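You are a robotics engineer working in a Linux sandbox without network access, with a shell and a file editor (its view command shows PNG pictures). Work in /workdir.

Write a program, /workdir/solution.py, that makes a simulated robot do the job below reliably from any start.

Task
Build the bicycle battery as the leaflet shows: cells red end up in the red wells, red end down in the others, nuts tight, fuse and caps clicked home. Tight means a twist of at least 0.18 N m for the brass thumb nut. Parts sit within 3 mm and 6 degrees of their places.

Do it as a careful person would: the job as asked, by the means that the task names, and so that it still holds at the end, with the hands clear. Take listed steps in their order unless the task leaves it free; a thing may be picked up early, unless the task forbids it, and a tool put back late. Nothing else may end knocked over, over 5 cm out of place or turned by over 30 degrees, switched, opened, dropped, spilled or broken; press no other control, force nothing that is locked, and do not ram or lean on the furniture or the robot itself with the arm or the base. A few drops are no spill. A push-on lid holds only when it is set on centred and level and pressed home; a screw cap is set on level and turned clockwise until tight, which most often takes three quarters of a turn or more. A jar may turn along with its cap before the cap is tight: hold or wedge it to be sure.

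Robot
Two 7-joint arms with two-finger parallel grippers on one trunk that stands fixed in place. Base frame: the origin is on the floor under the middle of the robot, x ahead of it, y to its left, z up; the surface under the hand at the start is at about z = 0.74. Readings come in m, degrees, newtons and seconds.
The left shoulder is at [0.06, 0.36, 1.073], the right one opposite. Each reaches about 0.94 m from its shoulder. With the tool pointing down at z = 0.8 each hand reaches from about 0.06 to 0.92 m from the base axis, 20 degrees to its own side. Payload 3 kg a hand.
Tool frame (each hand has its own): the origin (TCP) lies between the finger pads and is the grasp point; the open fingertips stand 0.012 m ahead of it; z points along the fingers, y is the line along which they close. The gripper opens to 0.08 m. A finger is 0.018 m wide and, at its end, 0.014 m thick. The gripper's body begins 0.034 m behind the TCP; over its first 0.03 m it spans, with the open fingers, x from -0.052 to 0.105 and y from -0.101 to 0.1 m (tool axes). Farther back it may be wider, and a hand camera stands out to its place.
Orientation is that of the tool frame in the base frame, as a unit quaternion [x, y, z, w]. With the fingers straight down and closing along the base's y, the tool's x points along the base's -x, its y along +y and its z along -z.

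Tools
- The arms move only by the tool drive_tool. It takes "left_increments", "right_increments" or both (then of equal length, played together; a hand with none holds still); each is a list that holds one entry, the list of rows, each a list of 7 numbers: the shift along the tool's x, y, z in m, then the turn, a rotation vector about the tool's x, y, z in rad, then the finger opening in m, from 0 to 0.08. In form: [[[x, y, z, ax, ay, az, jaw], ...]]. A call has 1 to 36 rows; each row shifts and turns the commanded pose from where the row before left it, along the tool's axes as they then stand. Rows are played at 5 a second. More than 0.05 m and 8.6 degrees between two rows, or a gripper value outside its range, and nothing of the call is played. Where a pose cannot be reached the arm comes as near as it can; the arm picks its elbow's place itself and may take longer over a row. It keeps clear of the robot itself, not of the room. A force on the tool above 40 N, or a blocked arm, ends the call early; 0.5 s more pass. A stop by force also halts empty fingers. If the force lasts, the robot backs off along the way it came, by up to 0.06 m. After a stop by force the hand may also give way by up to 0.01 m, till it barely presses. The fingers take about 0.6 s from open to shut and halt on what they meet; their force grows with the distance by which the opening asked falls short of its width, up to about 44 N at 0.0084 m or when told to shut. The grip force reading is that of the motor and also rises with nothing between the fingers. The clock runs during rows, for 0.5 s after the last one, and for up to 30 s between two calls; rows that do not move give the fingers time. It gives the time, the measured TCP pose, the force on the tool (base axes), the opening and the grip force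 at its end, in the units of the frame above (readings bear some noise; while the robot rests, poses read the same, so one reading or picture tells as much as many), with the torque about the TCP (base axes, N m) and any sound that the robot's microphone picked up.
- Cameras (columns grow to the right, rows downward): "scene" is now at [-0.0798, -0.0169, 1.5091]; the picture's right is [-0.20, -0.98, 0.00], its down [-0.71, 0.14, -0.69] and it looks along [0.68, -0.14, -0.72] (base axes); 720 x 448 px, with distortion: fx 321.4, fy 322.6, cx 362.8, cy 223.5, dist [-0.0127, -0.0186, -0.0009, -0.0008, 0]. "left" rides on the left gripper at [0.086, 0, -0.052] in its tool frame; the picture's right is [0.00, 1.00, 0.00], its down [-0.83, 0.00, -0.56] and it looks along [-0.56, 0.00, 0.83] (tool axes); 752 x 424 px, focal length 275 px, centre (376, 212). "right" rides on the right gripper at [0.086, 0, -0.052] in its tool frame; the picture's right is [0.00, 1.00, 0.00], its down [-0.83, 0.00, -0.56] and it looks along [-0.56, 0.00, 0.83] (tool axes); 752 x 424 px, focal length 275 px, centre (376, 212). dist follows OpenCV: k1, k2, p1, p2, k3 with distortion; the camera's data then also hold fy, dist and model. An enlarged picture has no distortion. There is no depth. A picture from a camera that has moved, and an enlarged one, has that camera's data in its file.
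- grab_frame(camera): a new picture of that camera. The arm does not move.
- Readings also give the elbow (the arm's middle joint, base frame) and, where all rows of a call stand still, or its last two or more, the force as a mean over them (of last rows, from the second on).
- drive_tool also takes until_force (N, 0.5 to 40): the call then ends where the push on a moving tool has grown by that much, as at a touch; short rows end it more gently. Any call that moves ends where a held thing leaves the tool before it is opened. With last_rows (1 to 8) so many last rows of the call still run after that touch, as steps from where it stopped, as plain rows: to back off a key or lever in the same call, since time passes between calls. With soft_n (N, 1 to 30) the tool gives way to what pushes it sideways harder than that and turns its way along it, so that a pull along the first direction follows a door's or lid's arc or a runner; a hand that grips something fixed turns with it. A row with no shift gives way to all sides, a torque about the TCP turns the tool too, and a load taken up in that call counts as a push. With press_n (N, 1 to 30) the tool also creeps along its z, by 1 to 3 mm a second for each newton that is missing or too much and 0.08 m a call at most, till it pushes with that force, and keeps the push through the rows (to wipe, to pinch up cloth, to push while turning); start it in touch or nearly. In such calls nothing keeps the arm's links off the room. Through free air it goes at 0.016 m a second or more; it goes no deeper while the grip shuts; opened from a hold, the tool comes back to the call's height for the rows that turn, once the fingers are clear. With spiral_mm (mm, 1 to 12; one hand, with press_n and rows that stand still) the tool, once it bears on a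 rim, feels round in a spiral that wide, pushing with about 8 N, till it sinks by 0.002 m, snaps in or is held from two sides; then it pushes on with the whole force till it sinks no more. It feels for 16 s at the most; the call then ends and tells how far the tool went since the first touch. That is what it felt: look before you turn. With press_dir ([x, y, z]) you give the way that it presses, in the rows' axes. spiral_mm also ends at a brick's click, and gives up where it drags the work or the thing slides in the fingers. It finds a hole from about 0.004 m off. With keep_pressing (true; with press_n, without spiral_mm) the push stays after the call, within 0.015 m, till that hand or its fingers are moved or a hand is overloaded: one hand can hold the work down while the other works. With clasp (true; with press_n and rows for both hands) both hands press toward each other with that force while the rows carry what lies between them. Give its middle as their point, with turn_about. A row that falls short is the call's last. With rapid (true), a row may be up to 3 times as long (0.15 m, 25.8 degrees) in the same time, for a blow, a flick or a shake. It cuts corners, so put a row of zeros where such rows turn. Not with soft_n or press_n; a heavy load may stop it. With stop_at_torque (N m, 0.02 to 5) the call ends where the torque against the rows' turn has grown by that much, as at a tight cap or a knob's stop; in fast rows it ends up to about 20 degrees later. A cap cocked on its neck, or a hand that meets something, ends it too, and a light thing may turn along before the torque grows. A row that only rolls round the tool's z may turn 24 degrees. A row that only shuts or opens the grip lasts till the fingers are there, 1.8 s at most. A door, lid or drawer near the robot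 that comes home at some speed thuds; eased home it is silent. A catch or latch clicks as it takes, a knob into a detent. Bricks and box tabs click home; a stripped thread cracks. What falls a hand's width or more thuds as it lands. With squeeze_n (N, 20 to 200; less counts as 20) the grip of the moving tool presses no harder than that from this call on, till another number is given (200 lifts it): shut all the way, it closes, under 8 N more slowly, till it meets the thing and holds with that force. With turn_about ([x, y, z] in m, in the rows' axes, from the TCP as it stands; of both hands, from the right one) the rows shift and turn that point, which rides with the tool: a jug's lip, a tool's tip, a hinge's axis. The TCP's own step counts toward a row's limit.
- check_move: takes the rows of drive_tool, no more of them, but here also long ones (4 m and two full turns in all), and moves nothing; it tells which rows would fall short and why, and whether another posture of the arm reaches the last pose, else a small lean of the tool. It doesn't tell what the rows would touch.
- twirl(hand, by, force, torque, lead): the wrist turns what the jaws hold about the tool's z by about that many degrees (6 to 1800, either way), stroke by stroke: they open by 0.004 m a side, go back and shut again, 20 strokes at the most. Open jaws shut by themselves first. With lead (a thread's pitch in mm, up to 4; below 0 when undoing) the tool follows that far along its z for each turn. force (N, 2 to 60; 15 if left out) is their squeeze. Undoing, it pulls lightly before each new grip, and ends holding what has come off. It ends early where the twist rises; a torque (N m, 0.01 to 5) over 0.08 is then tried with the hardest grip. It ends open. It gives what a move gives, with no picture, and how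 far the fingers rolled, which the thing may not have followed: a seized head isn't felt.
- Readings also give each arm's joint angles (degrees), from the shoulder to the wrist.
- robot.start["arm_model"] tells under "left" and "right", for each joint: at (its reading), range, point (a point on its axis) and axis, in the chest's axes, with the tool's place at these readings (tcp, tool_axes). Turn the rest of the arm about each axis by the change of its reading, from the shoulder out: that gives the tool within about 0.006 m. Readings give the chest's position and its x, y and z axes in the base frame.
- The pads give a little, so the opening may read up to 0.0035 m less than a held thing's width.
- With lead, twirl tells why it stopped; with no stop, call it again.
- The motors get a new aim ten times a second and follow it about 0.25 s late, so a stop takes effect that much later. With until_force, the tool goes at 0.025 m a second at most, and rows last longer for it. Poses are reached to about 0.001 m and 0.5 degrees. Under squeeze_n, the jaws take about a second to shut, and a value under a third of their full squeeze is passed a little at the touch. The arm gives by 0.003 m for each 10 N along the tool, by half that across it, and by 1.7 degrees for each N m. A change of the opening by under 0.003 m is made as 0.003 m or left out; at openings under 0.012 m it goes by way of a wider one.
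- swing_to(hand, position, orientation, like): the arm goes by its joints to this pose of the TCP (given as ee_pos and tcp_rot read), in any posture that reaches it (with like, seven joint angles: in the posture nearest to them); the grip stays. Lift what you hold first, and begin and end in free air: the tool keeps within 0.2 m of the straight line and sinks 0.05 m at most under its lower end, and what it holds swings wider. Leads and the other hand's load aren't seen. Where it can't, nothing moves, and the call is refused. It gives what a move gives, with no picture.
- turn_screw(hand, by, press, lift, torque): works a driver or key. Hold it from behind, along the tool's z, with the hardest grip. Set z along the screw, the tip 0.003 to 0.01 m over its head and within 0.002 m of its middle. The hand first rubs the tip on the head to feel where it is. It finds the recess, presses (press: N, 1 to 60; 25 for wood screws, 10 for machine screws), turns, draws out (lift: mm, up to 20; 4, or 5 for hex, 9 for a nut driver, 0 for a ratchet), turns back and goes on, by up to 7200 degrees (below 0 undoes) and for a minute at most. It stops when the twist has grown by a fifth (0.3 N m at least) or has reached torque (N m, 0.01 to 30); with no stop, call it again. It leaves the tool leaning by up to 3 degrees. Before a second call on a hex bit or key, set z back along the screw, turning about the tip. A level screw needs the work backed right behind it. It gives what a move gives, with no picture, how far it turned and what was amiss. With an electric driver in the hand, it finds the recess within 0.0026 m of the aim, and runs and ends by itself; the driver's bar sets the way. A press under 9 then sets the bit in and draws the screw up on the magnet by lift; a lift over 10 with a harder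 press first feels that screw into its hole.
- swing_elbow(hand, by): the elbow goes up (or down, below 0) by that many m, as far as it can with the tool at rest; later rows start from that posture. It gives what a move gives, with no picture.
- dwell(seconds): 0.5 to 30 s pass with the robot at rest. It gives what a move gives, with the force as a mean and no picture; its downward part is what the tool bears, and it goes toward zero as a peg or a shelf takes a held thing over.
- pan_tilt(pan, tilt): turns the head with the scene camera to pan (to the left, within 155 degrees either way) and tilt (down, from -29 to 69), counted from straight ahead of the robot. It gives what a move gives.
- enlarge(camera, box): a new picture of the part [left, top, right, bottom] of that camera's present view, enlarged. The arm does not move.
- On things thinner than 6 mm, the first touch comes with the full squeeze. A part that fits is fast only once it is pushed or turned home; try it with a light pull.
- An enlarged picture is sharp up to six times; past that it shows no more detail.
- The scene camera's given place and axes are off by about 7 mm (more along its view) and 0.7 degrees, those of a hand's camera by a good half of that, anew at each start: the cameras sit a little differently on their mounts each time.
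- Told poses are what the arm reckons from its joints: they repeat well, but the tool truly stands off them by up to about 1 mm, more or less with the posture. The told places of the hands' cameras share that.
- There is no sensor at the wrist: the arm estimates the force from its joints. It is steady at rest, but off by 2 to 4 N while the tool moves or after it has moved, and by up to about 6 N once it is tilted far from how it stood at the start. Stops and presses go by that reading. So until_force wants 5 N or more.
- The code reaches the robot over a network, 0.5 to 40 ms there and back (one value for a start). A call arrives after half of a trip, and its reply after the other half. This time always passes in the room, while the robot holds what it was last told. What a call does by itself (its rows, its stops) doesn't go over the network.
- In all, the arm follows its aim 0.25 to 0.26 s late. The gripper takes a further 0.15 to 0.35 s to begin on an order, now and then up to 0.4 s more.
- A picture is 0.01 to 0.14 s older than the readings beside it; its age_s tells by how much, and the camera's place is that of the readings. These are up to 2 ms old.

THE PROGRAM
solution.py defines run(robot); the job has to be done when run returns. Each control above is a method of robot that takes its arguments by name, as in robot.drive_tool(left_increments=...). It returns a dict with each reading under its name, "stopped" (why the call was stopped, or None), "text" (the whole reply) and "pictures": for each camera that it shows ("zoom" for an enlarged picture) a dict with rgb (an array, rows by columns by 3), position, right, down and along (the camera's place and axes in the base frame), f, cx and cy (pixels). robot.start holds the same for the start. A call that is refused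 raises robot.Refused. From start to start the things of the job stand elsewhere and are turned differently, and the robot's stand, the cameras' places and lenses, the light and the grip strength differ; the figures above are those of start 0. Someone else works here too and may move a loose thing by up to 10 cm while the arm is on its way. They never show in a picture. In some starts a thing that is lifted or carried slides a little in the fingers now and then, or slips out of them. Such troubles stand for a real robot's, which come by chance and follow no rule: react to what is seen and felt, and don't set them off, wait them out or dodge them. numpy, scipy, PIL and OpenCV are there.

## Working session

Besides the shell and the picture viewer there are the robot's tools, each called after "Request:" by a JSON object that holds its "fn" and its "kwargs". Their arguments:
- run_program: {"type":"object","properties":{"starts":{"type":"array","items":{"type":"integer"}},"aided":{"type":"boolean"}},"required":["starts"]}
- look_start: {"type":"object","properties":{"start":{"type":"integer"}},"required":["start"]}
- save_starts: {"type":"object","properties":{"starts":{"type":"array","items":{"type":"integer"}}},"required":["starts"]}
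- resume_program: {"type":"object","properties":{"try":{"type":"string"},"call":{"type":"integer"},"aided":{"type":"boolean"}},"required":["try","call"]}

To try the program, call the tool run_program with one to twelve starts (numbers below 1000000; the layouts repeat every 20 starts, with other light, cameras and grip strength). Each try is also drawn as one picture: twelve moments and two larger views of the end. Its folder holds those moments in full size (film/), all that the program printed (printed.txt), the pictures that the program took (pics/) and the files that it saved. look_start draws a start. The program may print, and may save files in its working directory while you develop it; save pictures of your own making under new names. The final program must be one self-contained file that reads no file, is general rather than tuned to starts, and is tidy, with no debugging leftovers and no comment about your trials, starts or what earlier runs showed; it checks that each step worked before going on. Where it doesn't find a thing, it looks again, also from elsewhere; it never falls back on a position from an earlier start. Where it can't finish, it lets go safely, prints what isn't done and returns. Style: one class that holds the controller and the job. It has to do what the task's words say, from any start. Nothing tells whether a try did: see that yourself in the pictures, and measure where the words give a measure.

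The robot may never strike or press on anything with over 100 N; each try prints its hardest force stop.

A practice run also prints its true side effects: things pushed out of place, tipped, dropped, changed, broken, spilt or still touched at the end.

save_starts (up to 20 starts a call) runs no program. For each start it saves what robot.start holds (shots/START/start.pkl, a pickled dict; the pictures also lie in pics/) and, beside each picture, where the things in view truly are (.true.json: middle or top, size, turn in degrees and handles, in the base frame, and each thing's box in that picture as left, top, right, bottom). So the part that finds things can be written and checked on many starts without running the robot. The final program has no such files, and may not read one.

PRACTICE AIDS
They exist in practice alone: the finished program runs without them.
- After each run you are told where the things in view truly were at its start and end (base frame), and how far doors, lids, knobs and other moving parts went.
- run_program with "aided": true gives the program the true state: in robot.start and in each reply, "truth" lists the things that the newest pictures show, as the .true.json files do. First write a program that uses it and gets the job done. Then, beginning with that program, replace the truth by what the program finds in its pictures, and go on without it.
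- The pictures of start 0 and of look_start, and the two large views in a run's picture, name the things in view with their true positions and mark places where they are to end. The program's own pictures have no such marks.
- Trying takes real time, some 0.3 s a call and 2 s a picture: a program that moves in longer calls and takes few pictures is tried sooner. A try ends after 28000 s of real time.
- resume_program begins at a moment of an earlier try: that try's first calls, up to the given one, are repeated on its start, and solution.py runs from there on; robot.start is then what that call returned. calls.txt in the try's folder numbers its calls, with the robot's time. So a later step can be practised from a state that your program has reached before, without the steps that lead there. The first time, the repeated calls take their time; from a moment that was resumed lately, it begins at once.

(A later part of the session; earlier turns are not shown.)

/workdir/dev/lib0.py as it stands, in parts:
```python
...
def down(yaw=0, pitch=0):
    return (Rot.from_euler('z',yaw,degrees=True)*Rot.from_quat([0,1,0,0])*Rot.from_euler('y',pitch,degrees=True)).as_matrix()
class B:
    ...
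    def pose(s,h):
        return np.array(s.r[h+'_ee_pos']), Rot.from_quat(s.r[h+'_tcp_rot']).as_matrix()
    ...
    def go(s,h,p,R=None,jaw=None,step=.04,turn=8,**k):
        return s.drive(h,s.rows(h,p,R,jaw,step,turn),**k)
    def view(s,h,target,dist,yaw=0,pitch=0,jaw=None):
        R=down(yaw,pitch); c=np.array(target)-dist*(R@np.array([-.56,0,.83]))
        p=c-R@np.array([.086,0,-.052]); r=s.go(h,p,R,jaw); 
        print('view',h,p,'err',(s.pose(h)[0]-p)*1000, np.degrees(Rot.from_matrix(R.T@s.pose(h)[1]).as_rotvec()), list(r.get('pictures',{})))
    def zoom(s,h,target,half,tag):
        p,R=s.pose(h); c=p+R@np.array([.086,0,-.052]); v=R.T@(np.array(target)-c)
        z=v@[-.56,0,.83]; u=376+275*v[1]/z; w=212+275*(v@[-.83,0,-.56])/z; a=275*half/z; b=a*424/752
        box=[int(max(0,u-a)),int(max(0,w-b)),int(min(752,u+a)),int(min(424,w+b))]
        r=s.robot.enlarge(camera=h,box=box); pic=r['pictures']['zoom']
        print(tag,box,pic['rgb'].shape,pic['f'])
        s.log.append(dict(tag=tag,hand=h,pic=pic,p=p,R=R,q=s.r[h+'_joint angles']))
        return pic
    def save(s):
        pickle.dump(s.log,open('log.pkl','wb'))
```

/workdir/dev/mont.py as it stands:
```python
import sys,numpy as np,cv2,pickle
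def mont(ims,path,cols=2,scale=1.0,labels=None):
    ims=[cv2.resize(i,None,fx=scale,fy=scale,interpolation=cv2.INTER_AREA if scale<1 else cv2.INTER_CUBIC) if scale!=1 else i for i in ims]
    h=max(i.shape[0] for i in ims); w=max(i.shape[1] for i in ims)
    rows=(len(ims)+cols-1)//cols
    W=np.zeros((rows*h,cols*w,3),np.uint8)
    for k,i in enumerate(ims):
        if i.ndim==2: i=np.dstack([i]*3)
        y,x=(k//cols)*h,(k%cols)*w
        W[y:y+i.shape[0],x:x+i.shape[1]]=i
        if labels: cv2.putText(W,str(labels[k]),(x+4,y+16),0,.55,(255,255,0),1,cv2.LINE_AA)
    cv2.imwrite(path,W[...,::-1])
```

View /workdir/v/a.png

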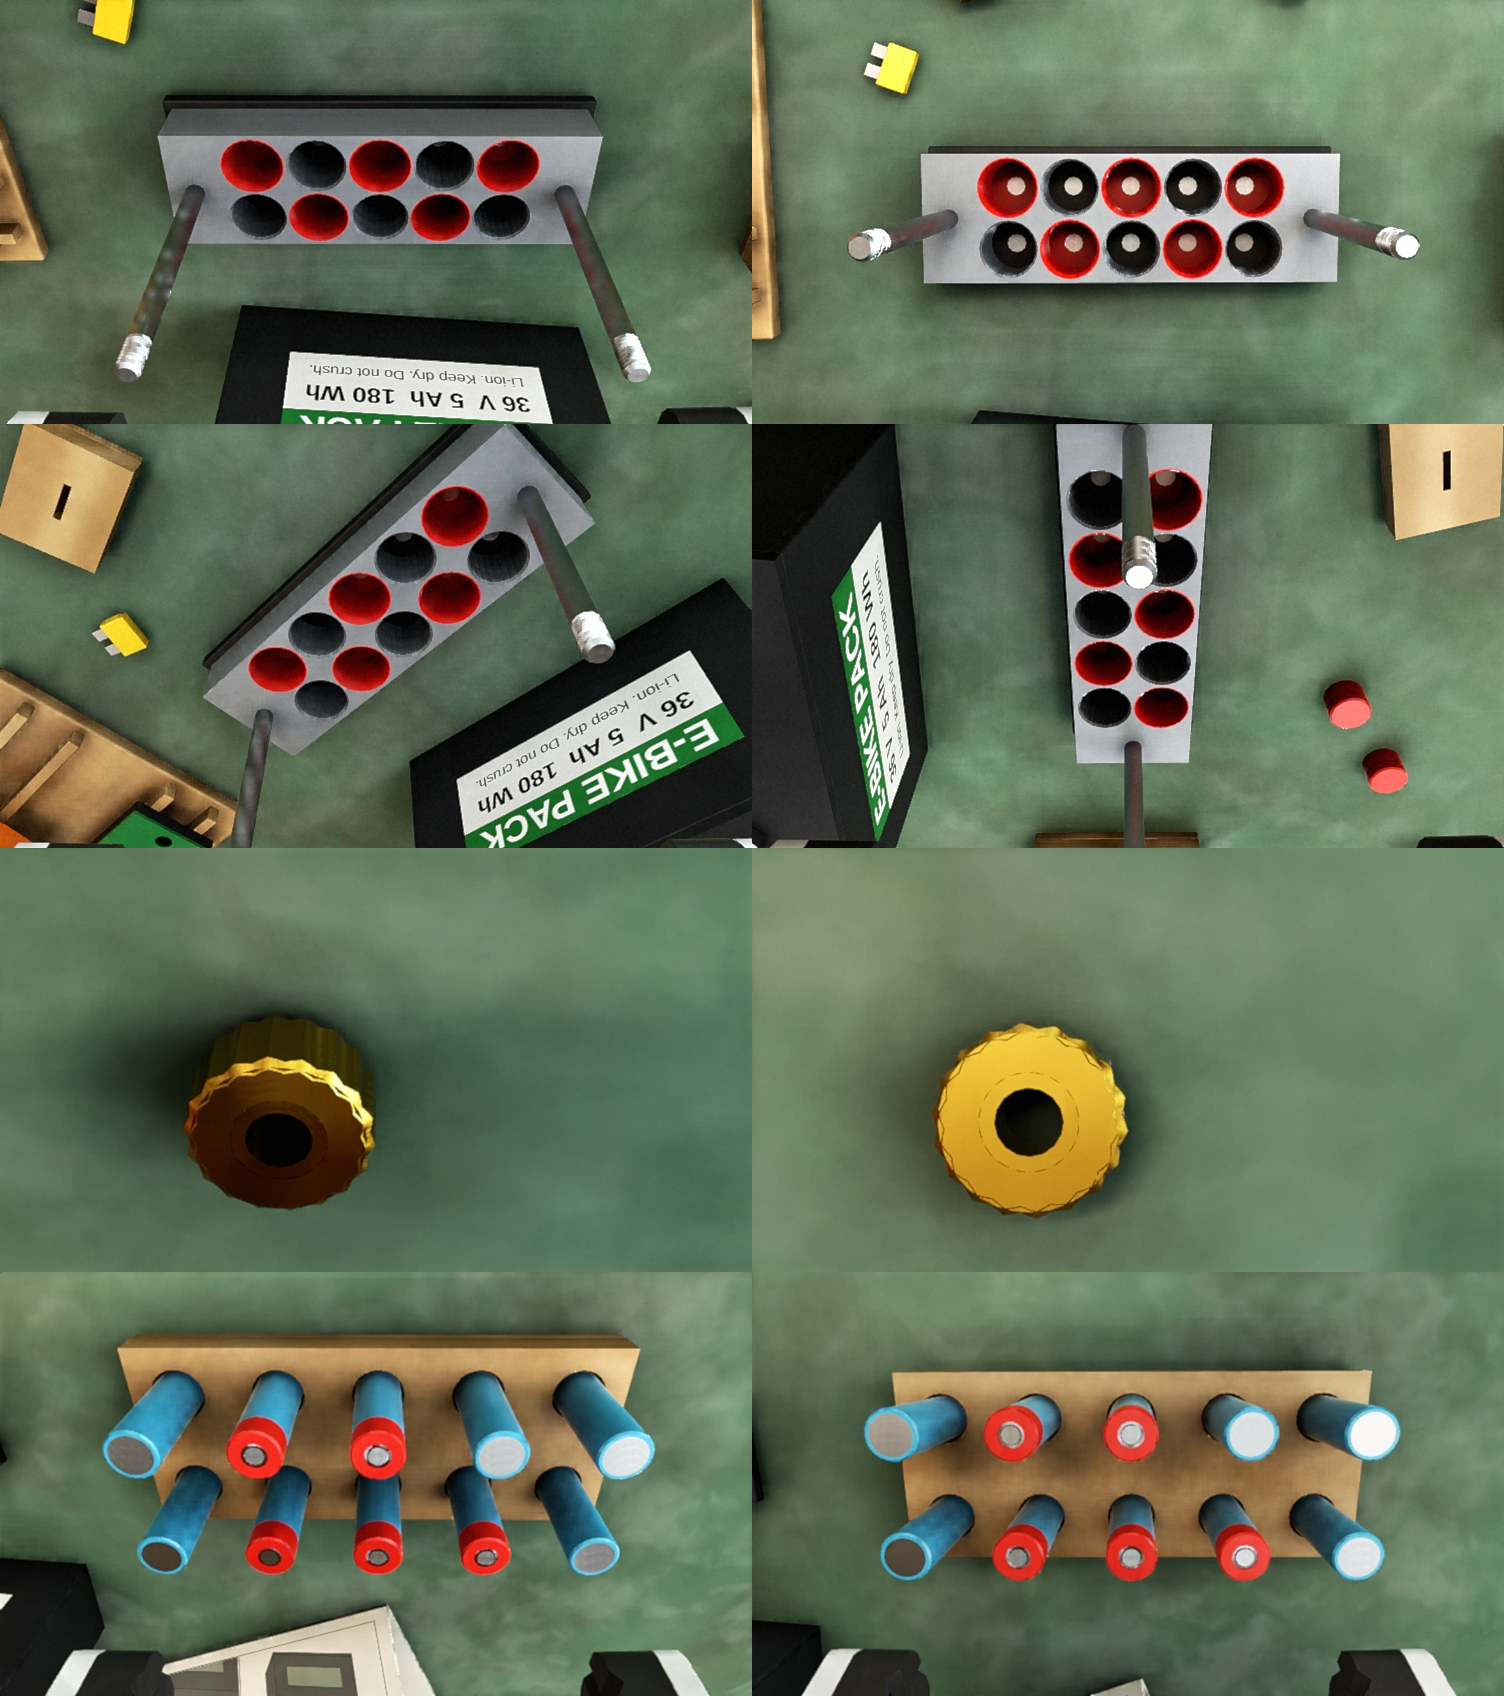

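```bash
cd /workdir; cat > dev/e2.py <<'EOF'
def run(robot):
    b=B(robot)
    t0=time.time()
    b.go('left',[.45,.3,1.05])
    base=[.638,-.197,.77]
    for yaw,pitch in [(-15,0),(-15,30),(-60,20),(30,20),(75,30),(120,30),(165,20),(120,0),(30,-20),(-15,-20)]:
        b.view('right',base,.25,yaw,pitch)
        b.zoom('right',[.638,-.197,.79],.14,'base')
    b.go('right',[.5,-.3,1.0],down())
    for tag,t,half,d in [('fuse',[.565,-.31,.745],.03,.2),('block',[.51,-.235,.75],.05,.2),('board',[.593,-.453,.765],.1,.2),('holder',[.473,-.425,.765],.15,.2),('spacer',[.449,-.153,.76],.05,.19),('cap',[.55,-.08,.745],.05,.2),('cover',[.766,-.216,.854],.11,.2)]:
        for yaw,pitch in [(-15,-10),(-15,30),(60,0)]:
            b.view('right',t,d,yaw,pitch); b.zoom('right',t,half,tag)
        b.go('right',b.pose('right')[0]+[0,0,.05])
    b.go('right',[.5,-.4,1.0],down())
    print(robot.check_move(right_increments=[[[0,0,0,0,0,-4.5,.08],[-.6,0,0,0,0,0,.08]]]))
    b.save(); print('real',time.time()-t0)
EOF
cat dev/lib0.py dev/e2.py > solution.py
```

```text
(no output)
```

Request:
{"fn": "run_program", "kwargs": {"starts": [0]}}

```text
start 0: the program ran to its end; ended at 79 s after 73 calls; force stops 0; side effects: none; picture: runs/004_start0/film.png
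truly, at the start (base frame, m): battery base middle [0.638, -0.197, 0.801], turned -105.0 degrees; lithium cell middle [0.685, 0.04, 0.78], turned -105.0 degrees; lithium cell middle [0.721, 0.173, 0.78], turned -105.0 degrees; lithium cell middle [0.746, 0.071, 0.78], turned -105.0 degrees; lithium cell middle [0.709, 0.129, 0.78], turned -105.0 degrees; lithium cell middle [0.734, 0.027, 0.78], turned -105.0 degrees; lithium cell middle [0.769, 0.16, 0.78], turned -105.0 degrees; lithium cell middle [0.697, 0.084, 0.78], turned -105.0 degrees; lithium cell middle [0.722, -0.017, 0.78], turned -105.0 degrees; lithium cell middle [0.757, 0.116, 0.78], turned -105.0 degrees; lithium cell middle [0.673, -0.004, 0.78], turned -105.0 degrees; cell holder middle [0.473, -0.425, 0.759], turned -13.0 degrees; contact board middle [0.593, -0.453, 0.765], turned -104.0 degrees; battery cover middle [0.766, -0.216, 0.797], turned 70.0 degrees; spacer tube middle [0.599, 0.143, 0.758], turned -121.0 degrees; spacer tube middle [0.449, -0.153, 0.758], turned -1.0 degrees
truly, at the end (base frame, m): battery base middle [0.638, -0.197, 0.801], turned -105.0 degrees; lithium cell middle [0.685, 0.04, 0.78], turned -105.0 degrees; lithium cell middle [0.721, 0.173, 0.78], turned -105.0 degrees; lithium cell middle [0.746, 0.071, 0.78], turned -105.0 degrees; lithium cell middle [0.709, 0.129, 0.78], turned -105.0 degrees; lithium cell middle [0.734, 0.027, 0.78], turned -105.0 degrees; lithium cell middle [0.769, 0.16, 0.78], turned -105.0 degrees; lithium cell middle [0.697, 0.084, 0.78], turned -105.0 degrees; lithium cell middle [0.722, -0.017, 0.78], turned -105.0 degrees; lithium cell middle [0.757, 0.116, 0.78], turned -105.0 degrees; lithium cell middle [0.673, -0.004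, 0.78], turned -105.0 degrees; cell holder middle [0.473, -0.425, 0.759], turned -13.0 degrees; contact board middle [0.593, -0.453, 0.765], turned -104.0 degrees; battery cover middle [0.766, -0.216, 0.797], turned 70.0 degrees; spacer tube middle [0.599, 0.143, 0.758], turned -121.0 degrees; spacer tube middle [0.449, -0.153, 0.758], turned -1.0 degrees
5468] [ 0.224   0.3637 -0.1419] []
board [239, 135, 512, 289] (424, 752, 3) 757.3
view right [ 0.6263 -0.4619  0.8767] err [ 0.7917 -0.1751  0.1731] [-0.0944 -0.1605 -0.2751] []
board [238, 133, 512, 287] (424, 752, 3) 754.9
view right [ 0.58   -0.4755  0.879 ] err [-0.4    -0.1833  0.1   ] [0.1258 0.4697 0.2544] []
board [239, 136, 512, 290] (424, 752, 3) 757.3
view right [ 0.4291 -0.4132  0.8728] err [-0.2461 -0.2506 -0.9532] [-0.5195 -0.1115  0.0372] []
holder [168, 96, 581, 329] (424, 752, 3) 500.5
view right [ 0.5063 -0.4339  0.8767] err [-0.2083 -0.3751  0.4731] [0.5778 0.0782 0.0228] []
holder [172, 96, 583, 328] (424, 752, 3) 502.7
view right [ 0.46   -0.4475  0.879 ] err [ 0.5     0.3167 -0.1   ] [ 0.0153 -0.2557  0.155 ] []
holder [170, 94, 582, 327] (424, 752, 3) 500.5
view right [ 0.4119 -0.143   0.8606] err [ 0.1347 -0.8502 -0.3518] [ 0.1742 -0.0877 -0.0235] []
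spacer [305, 170, 449, 252] (424, 752, 3) 1422.2
view right [ 0.483  -0.1621  0.8617] err [0.1158 0.0061 0.1611] [-0.2748  0.4426 -0.1902] []
spacer [303, 172, 447, 253] (424, 752, 3) 1436.3
view right [ 0.4388 -0.1707  0.8657] err [-0.2    -0.4331  0.4   ] [ 0.454   0.1299 -0.1006] []
spacer [305, 172, 449, 253] (424, 752, 3) 1436.3
view right [ 0.5061 -0.0682  0.8528] err [-0.5461  0.1494  0.0468] [0.0859 0.0416 0.0982] []
cap [307, 174, 444, 251] (424, 752, 3) 1509.7
view right [ 0.5833 -0.0889  0.8567] err [-0.1083 -0.3751 -0.6269] [ 0.0443  0.0446 -0.2378] []
cap [307, 173, 445, 250] (424, 752, 3) 1498.8
view right [ 0.537  -0.1025  0.859 ] err [-1.3     0.2167  0.7   ] [ 0.1566 -0.042   0.0978] []
cap [306, 173, 443, 250] (424, 752, 3) 1509.7
view right [ 0.7221 -0.2042  0.9618] err [ 0.3539  1.3494 -0.0532] [-0.1354  0.1833  0.0036] []
cover [222, 127, 524, 297] (424, 752, 3) 684.9
view right [ 0.7993 -0.2249  0.9657] err [-21.3083   5.7249  -1.0269] [  0.1682 -11.2071  -0.044 ] []
cover [221, 126, 531, 301] (424, 752, 3) 666.4
view right [ 0.753  -0.2385  0.968 ] err [ 0.1     0.1167 -0.2   ] [ 0.1258  0.4694 -0.1006] []
cover [225, 128, 527, 298] (424, 752, 3) 684.9
{'stopped': None, 'text': 'right hand would fall short: row 2 (row 2: joint 2, 7 at its end (1 is at the shoulder); short by 0.598 m and 1.0 degrees; another posture of the arm reaches the last pose)', 'right hand would fall short': 'row 2 (row 2: joint 2, 7 at its end (1 is at the shoulder); short by 0.598 m and 1.0 degrees; another posture of the arm reaches the last pose)', 'pictures': {}}
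real 65.12809634208679
```

```bash
cd /workdir; python3 -c "
import sys; sys.path.insert(0,'dev')
from mont import *
L=pickle.load(open('runs/004_start0/log.pkl','rb'))
for l in L[:10]: print(l['q'])
mont([L[i]['pic']['rgb'] for i in (10,11,13,14,16,17,18,20)],'v/a.png')
mont([L[i]['pic']['rgb'] for i in (19,22,23,25,26,28,29,8)],'v/b.png')
"
```

```text
[7.2, 12.7, 11.6, 125.6, -4.1, 42.1, 36.8]
[1.6, 40.2, 11.8, 79.1, 5.8, 88.2, 25.7]
[3.9, 21.9, 7.7, 109.6, 19.2, 56.8, 59.4]
[4.9, 30.1, 14.5, 95.1, -11.3, 75.9, -6.7]
[11.0, 33.0, 17.0, 92.7, -31.3, 79.4, -35.5]
[6.3, 19.5, 20.0, 116.9, -48.3, 53.3, -62.0]
[-10.3, 15.5, 26.3, 126.5, -38.9, 26.5, -117.6]
[-15.2, 24.1, 27.8, 111.8, -15.0, 47.8, -99.3]
[-12.5, 6.5, 26.9, 148.6, 20.2, 6.7, -35.8]
[31.7, 7.8, -11.3, 142.7, -38.0, 16.5, 70.8]
```

View /workdir/v/a.png

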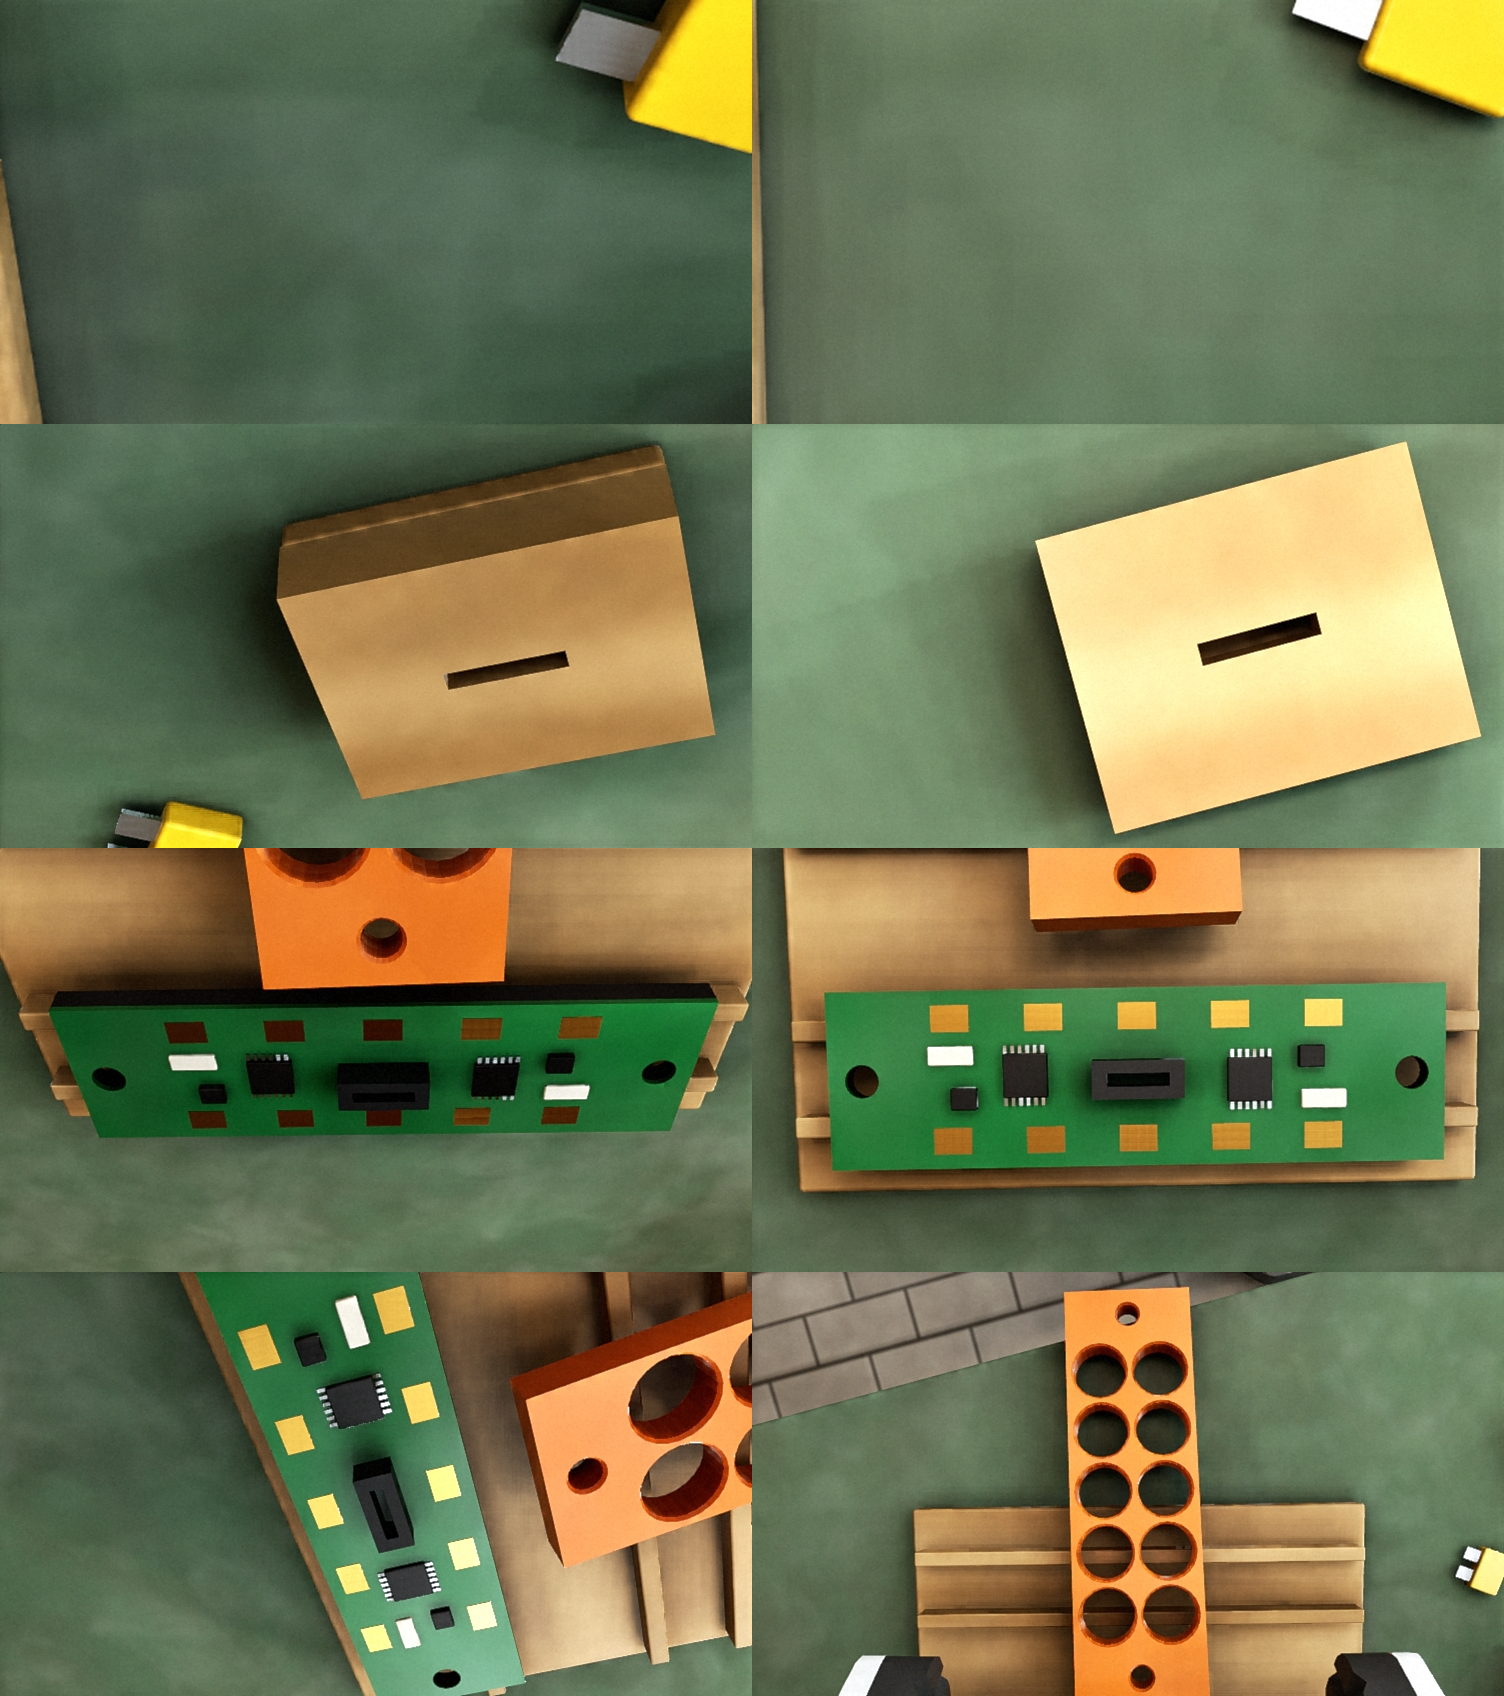

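View /workdir/v/b.png

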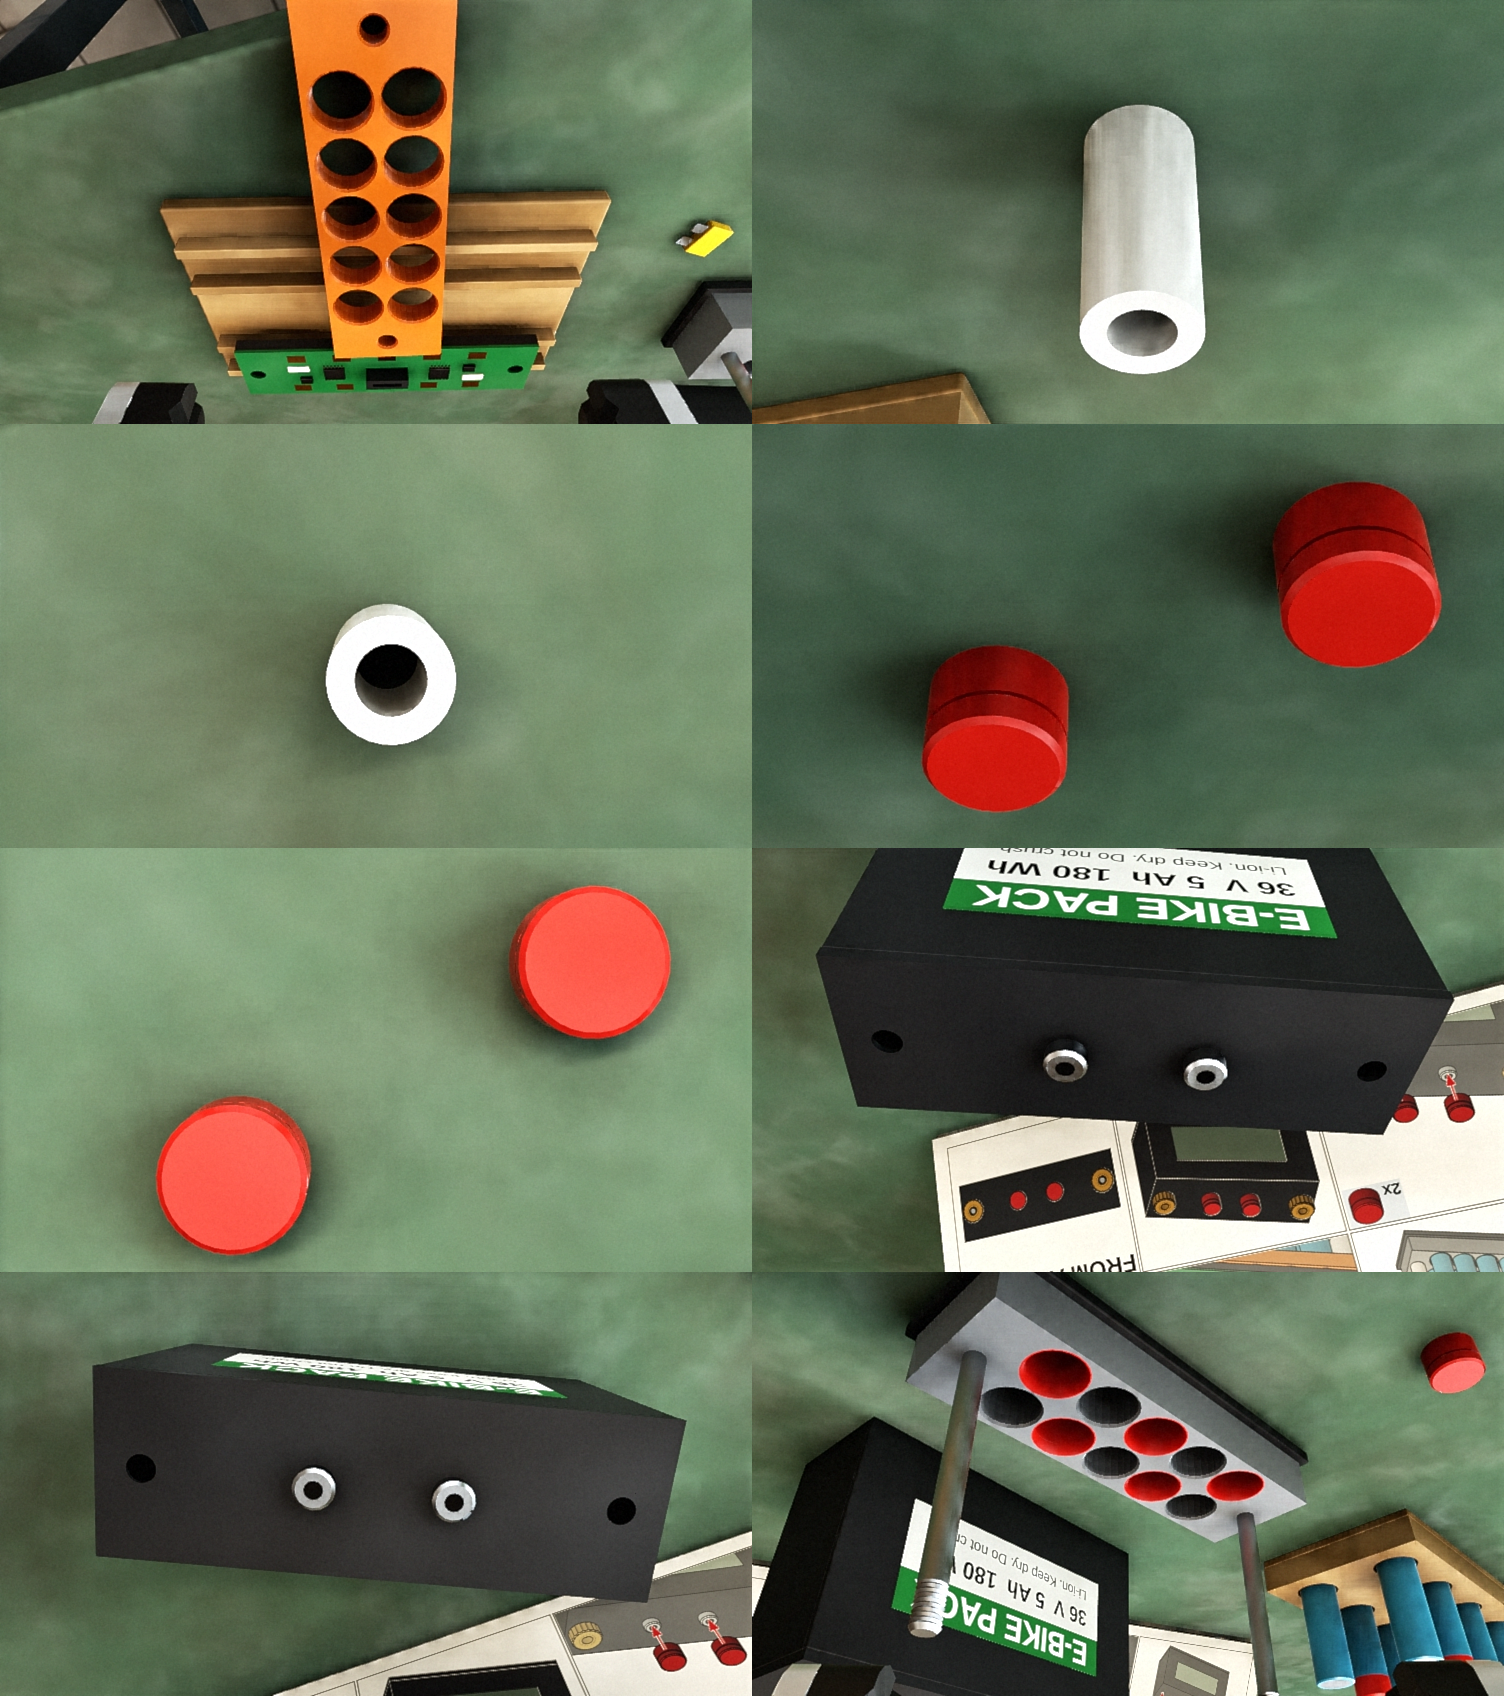

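```bash
cd /workdir; cat > dev/geo.py <<'EOF'
import numpy as np, cv2, pickle, sys
from scipy.spatial.transform import Rotation as Rot
from scipy.optimize import least_squares
sys.path.insert(0,'/workdir/dev')
from mont import mont
np.set_printoptions(precision=4, suppress=True, linewidth=160)
def camof(pic,he=np.zeros(7)):
    R=np.array([pic['right'],pic['down'],pic['along']],float).T
    u,_,vt=np.linalg.svd(R); R=u@vt
    return np.array(pic['position'])+R@he[:3], R@Rot.from_rotvec(he[3:6]).as_matrix(), pic['f']*(1+(he[6] if len(he)>6 else 0)), pic['cx'],pic['cy']
def proj(c,P):
    v=(P-c[0])@c[1]; return np.stack([c[2]*v[...,0]/v[...,2]+c[3],c[2]*v[...,1]/v[...,2]+c[4]],-1)
def ray(c,uv):
    uv=np.array(uv,float); d=np.stack([(uv[...,0]-c[3])/c[2],(uv[...,1]-c[4])/c[2],np.ones(uv.shape[:-1])],-1)@c[1].T
    return d
def onz(c,uv,z):
    d=ray(c,uv); return c[0]+d*((z-c[0][2])/d[...,2:3])
def circle(x,y,z,r,n=24):
    a=np.arange(n)*2*np.pi/n
    return np.c_[x+r*np.cos(a),y+r*np.sin(a),np.full(n,z),-np.sin(a),np.cos(a),np.zeros(n)]
def line(a,b,n=20):
    a=np.array(a,float);b=np.array(b,float); t=(np.arange(n)+.5)/n
    return np.c_[a+t[:,None]*(b-a),np.tile((b-a)/np.linalg.norm(b-a),(n,1))]
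def rect(l,w,z,n=20,m=10,x=0,y=0):
    return np.vstack([line((x-l,y-w,z),(x+l,y-w,z),n),line((x+l,y-w,z),(x+l,y+w,z),m),line((x+l,y+w,z),(x-l,y+w,z),n),line((x-l,y+w,z),(x-l,y-w,z),m)])
def sil(x,y,z0,z1,r,eye,n=12):
    d=np.array([eye[0]-x,eye[1]-y]); L=np.linalg.norm(d); a0=np.arctan2(d[1],d[0]); da=np.arccos(min(1,r/L))
    return np.vstack([line((x+r*np.cos(a),y+r*np.sin(a),z0),(x+r*np.cos(a),y+r*np.sin(a),z1),n) for a in (a0+da,a0-da)])
def search(img,uv,nrm,k):
    s=np.arange(-k-2,k+2.01,.5); t=np.array([-2,-1,0,1,2.]); tg=np.c_[-nrm[:,1],nrm[:,0]]
    pts=uv[:,None,None]+s[None,:,None,None]*nrm[:,None,None]+t[None,None,:,None]*tg[:,None,None]
    N=len(uv); m=pts.reshape(N,-1,2).astype(np.float32)
    pr=cv2.remap(img,m[...,0],m[...,1],cv2.INTER_LINEAR,borderMode=cv2.BORDER_REPLICATE).reshape(N,len(s),len(t),3).mean(2)
    g=np.linalg.norm(pr[:,4:]-pr[:,:-4],axis=2); s=s[2:-2]
    i=np.clip((g*np.exp(-.5*(s/k)**2)).argmax(1),1,len(s)-2); a=np.arange(N)
    l,c,r=g[a,i-1],g[a,i],g[a,i+1]; off=s[i]+.5*np.clip(.5*(l-r)/np.minimum(l-2*c+r,-1e-6),-1,1)
    ok=(c>15)&(uv[:,0]>3)&(uv[:,1]>3)&(uv[:,0]<img.shape[1]-4)&(uv[:,1]<img.shape[0]-4)
    return off,ok
def fit(pics,model,x0,scale,ks=(12,8,5,3,2,2),hef=lambda x:np.zeros(7),verbose=True):
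    """model(x,i,eye)->Nx6 world edge points"""
    imgs=[p['rgb'].astype(np.float32) for p in pics]; x=np.array(x0,float); scale=np.array(scale,float)
    for k in ks:
        obs=[]
        for i,p in enumerate(pics):
            c=camof(p,hef(x)); E=model(x,i,c[0]); uv=proj(c,E[:,:3]); t=proj(c,E[:,:3]+1e-4*E[:,3:])-uv; t/=np.linalg.norm(t,axis=1)[:,None]; n=np.c_[t[:,1],-t[:,0]]
            off,ok=search(imgs[i],uv,n,k); obs.append((uv+off[:,None]*n,n,ok))
        def res(x):
            out=[]
            for i,p in enumerate(pics):
                c=camof(p,hef(x)); uv=proj(c,model(x,i,c[0])[:,:3]); q,n,ok=obs[i]; out.append(((uv-q)*n).sum(1)[ok])
            return np.concatenate(out+[(x-x0)/scale*.3])
        r=least_squares(res,x,loss='cauchy',f_scale=max(.4,k/4),x_scale=scale,max_nfev=8); x=r.x
    if verbose: print('n',len(r.fun),'med',np.median(np.abs(r.fun)))
    return x
def draw(pics,model,x,hef=lambda x:np.zeros(7)):
    out=[]
    for i,p in enumerate(pics):
        c=camof(p,hef(x)); im=p['rgb'].copy()
        for u in proj(c,model(x,i,c[0])[:,:3]):
            if np.abs(u).max()<2000: cv2.circle(im,tuple(np.round(u*16).astype(int)),12,(0,255,255),-1,cv2.LINE_AA,4)
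        out.append(im)
    return out
def place(E,p,R): return np.c_[E[:,:3]@R.T+p,E[:,3:]@R.T]
def Rz(a): return Rot.from_euler('z',a).as_matrix()
EOF
cat > dev/m_base.py <<'EOF'
from geo import *
L=pickle.load(open('runs/004_start0/log.pkl','rb')); pics=[l['pic'] for l in L[:10]]
# he(7), x,y,yaw,ztop, L,W,pitch,pitchy,r_red,r_grey,studx,studr
x0=np.r_[np.zeros(7),.638,-.197,np.radians(-105),.766,.083,.026,.024,.024,.0115,.011,.074,.004]
sc=np.r_[[.004]*3,[.01]*3,1e-6,.002,.002,.02,.005,[.002]*8]
def model(x,i,eye):
    R=Rz(x[9]); p=np.array([x[7],x[8],x[10]]); e=R.T@(eye-p); l,w,px,py,r1,r2,sx,sr=x[11:19]
    E=[rect(l,w,0)]+[circle(px*(a-2),py*(b-.5),0,r1 if (a+b)%2==0 else r2) for a in range(5) for b in range(2)]+[sil(s*sx,0,.01,.075,sr,e) for s in(-1,1)]
    return place(np.vstack(E),p,R)
hef=lambda x:x[:7]
x=fit(pics,model,x0,sc,ks=(20,15,12,8,5,3,2,2),hef=hef)
print(x[:3]*1000,np.degrees(x[3:6]),x[6],x[7:9],np.degrees(x[9]),x[10],x[11:]*1000)
sc[6]=.01
x2=fit(pics,model,x,sc,ks=(2,2),hef=hef); print(x2[:3]*1000,np.degrees(x2[3:6]),x2[6],x2[7:9],np.degrees(x2[9]),x2[10],x2[11:]*1000)
np.save('v/he0.npy',x)
mont(draw(pics,model,x,hef)[1:9:2],'v/a.png')
EOF
python3 dev/m_base.py
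```

```text
n 3413 med 0.30655939598685955
[-2.8534 -3.29    0.1997] [0.2196 0.3048 0.4516] 1.2884424880276198e-09 [ 0.6381 -0.1986] -105.35605650224126 0.7696158937976102 [83.5863 26.0253 24.735  24.699  11.8372 11.4863 73.1651  3.8764]
n 3414 med 0.31039245341202715
[-2.8706 -3.2892 -0.7612] [0.2197 0.3066 0.4378] 0.002804989308464679 [ 0.6381 -0.1986] -105.34023401745397 0.7696083419533581 [83.6813 26.0527 24.761  24.7257 11.8502 11.4989 73.2692  3.8816]
```

View /workdir/v/a.png

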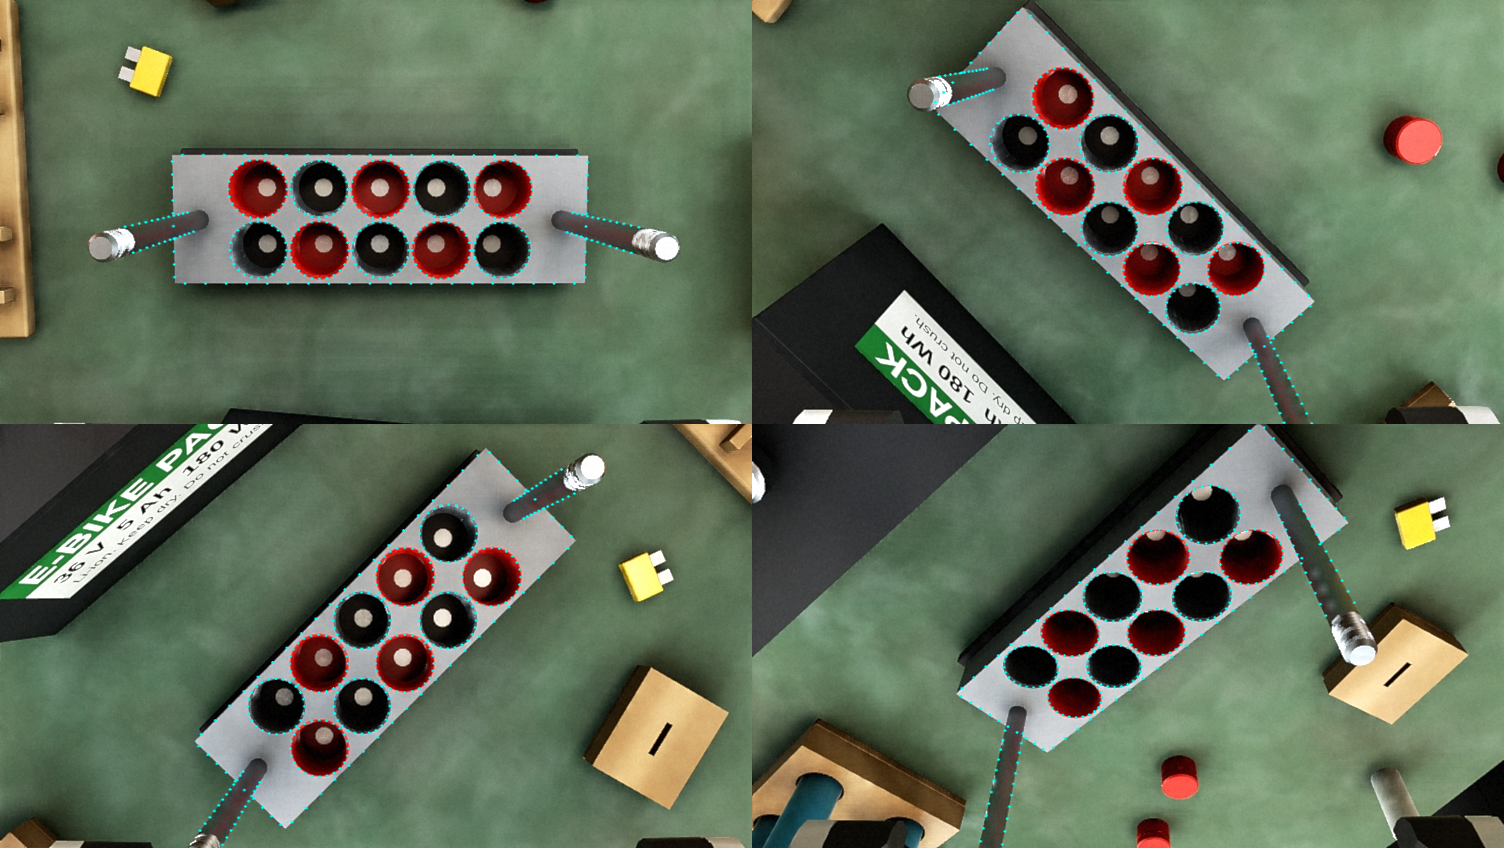

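```bash
cd /workdir; python3 - <<'EOF'
import json,glob
S=set()
for p in glob.glob('shots/*/pics/*.true.json'):
    for t in json.load(open(p))['things']: S.add((t['name'],tuple(t['size'])))
print(S)
EOF
cat > dev/m_parts.py <<'EOF'
from geo import *
L=pickle.load(open('runs/004_start0/log.pkl','rb')); P=[l['pic'] for l in L]
B=np.load('v/he0.npy'); he=B[:7]; hef=lambda x:he
out=[]
# base extras
def model(x,i,eye):
    R=Rz(B[9]); p=np.array([B[7],B[8],B[10]]); e=R.T@(eye-p)
    E=[circle(s*x[0],0,x[1],x[2]) for s in(-1,1)]+[circle(B[13]*(a-2),B[14]*(b-.5),x[3],x[4],12) for a in range(5) for b in range(2)]
    return place(np.vstack(E),p,R)
pics=[P[i] for i in (1,2,3,4,5,6)]
x=fit(pics,model,[.0732,.092,.003,-.024,.0035],[.003]*5,ks=(8,5,3,2,2),hef=hef); print('stud x,z,r; contact z,r',x*1000); out+=draw(pics,model,x,hef)[:1]
# board
def model(x,i,eye):
    E=[rect(x[4],x[5],0)]+[circle(s*x[6],0,0,x[7]) for s in(-1,1)]+[rect(x[8],x[9],x[10],8,4),rect(x[11],x[12],x[10],8,2)]+[rect(x[15],x[16],0,3,3,x[13]*(a-2),x[14]*b) for a in range(5) for b in(-1,1)]
    return place(np.vstack(E),np.array([x[0],x[1],x[3]]),Rz(x[2]))
pics=P[16:19]
x=fit(pics,model,[.593,-.454,np.radians(-104),.765,.083,.024,.0735,.0043,.012,.005,.008,.008,.0015,.0247,.0165,.005,.0035],[.002,.002,.02]+[.002]*14,hef=hef); print('board',x[:4],'l,w,hole x,r, sock l,w,z, slot l,w, pad pitch,y,l,w',x[4:]*1000); out+=draw(pics,model,x,hef)[1:2]
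# holder
def model(x,i,eye):
    E=[rect(x[6],x[7],0)]+[circle(s*x[8],0,0,x[9]) for s in(-1,1)]+[circle(x[10]*(a-2),x[11]*(b-.5),0,x[12]) for a in range(5) for b in range(2)]
    return place(np.vstack(E),x[:3],Rot.from_euler('ZYX',x[3:6]).as_matrix())
pics=P[19:22]
x=fit(pics,model,[.473,-.426,.765,np.radians(-13),np.radians(-9),0,.0845,.026,.0735,.005,.0247,.0247,.0115],[.002]*3+[.03]*3+[.002]*7,hef=hef); print('holder',x[:3],np.degrees(x[3:6]),x[6:]*1000); out+=draw(pics,model,x,hef)[1:2]
# spacer
def model(x,i,eye): return np.vstack([circle(x[0],x[1],x[2],x[3],40),circle(x[0],x[1],x[2],x[4],40),sil(x[0],x[1],.745,.77,x[3],eye)])
pics=P[22:25]
x=fit(pics,model,[.449,-.154,.776,.008,.0045],[.002]*5,hef=hef); print('spacer',x*1000)
# cap
c=camof(P[26],he); q=onz(c,(234,328),.754)
def model(x,i,eye): return np.vstack([circle(x[0],x[1],x[2],x[3],40),sil(x[0],x[1],.741,.752,x[4],eye)])
pics=P[25:28]
x=fit(pics,model,[q[0],q[1],.754,.009,.01],[.002]*5,hef=hef); print('cap',x*1000); out+=draw(pics,model,x,hef)[:1]
# cover
def model(x,i,eye):
    E=[rect(x[4],x[5],0)]+[circle(s*x[6],0,0,x[7]) for s in(-1,1)]+[circle(s*x[8],0,x[9],r) for s in(-1,1) for r in x[10:12]]
    return place(np.vstack(E),np.array([x[0],x[1],x[3]]),Rz(x[2]))
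pics=P[28:31]
x=fit(pics,model,[.766,-.217,np.radians(70),.846,.088,.03,.0735,.0045,.02,.008,.0028,.006],[.002,.002,.02]+[.002]*9,hef=hef); print('cover',x[:4],'l,w,hole x,r, term x,z,r,r',x[4:]*1000); out+=draw(pics,model,x,hef)[:2]
mont(out,'v/a.png')
EOF
python3 dev/m_parts.py
```

```text
{('spacer tube', (0.016, 0.016, 0.036)), ('cell holder', (0.169, 0.052, 0.012)), ('contact board', (0.166, 0.048, 0.016)), ('battery base', (0.176, 0.06, 0.122)), ('lithium cell', (0.021, 0.021, 0.07)), ('battery cover', (0.176, 0.06, 0.114))}
n 892 med 0.23781529943392848
stud x,z,r; contact z,r [ 73.34    90.6704   2.9958 -21.9238   3.8675]
n 784 med 0.29812399573140325
board [ 0.593  -0.454  -1.8209  0.765 ] l,w,hole x,r, sock l,w,z, slot l,w, pad pitch,y,l,w [81.761  23.6556 72.8551  4.3589 11.901   4.9447  7.7239  7.9634  1.7076 24.6492 16.256   5.0631  3.5774]
n 1035 med 0.23664131523367374
holder [ 0.4716 -0.4255  0.7649] [-12.9152  -9.0205  -0.3035] [83.5263 25.9724 73.0099  5.0235 24.6927 24.7009 11.4466]
n 314 med 0.6234823101990683
spacer [ 449.2209 -154.6327  775.313     7.9152    4.4199]
n 197 med 0.3899721822706262
cap [ 554.8941 -103.653   752.8703    9.6934    9.6855]
n 565 med 0.44788151488607214
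cover [ 0.7658 -0.2171  1.2129  0.8465] l,w,hole x,r, term x,z,r,r [86.8451 29.4032 72.9829  4.3657 20.7127  6.7809  2.6996  6.4062]
```

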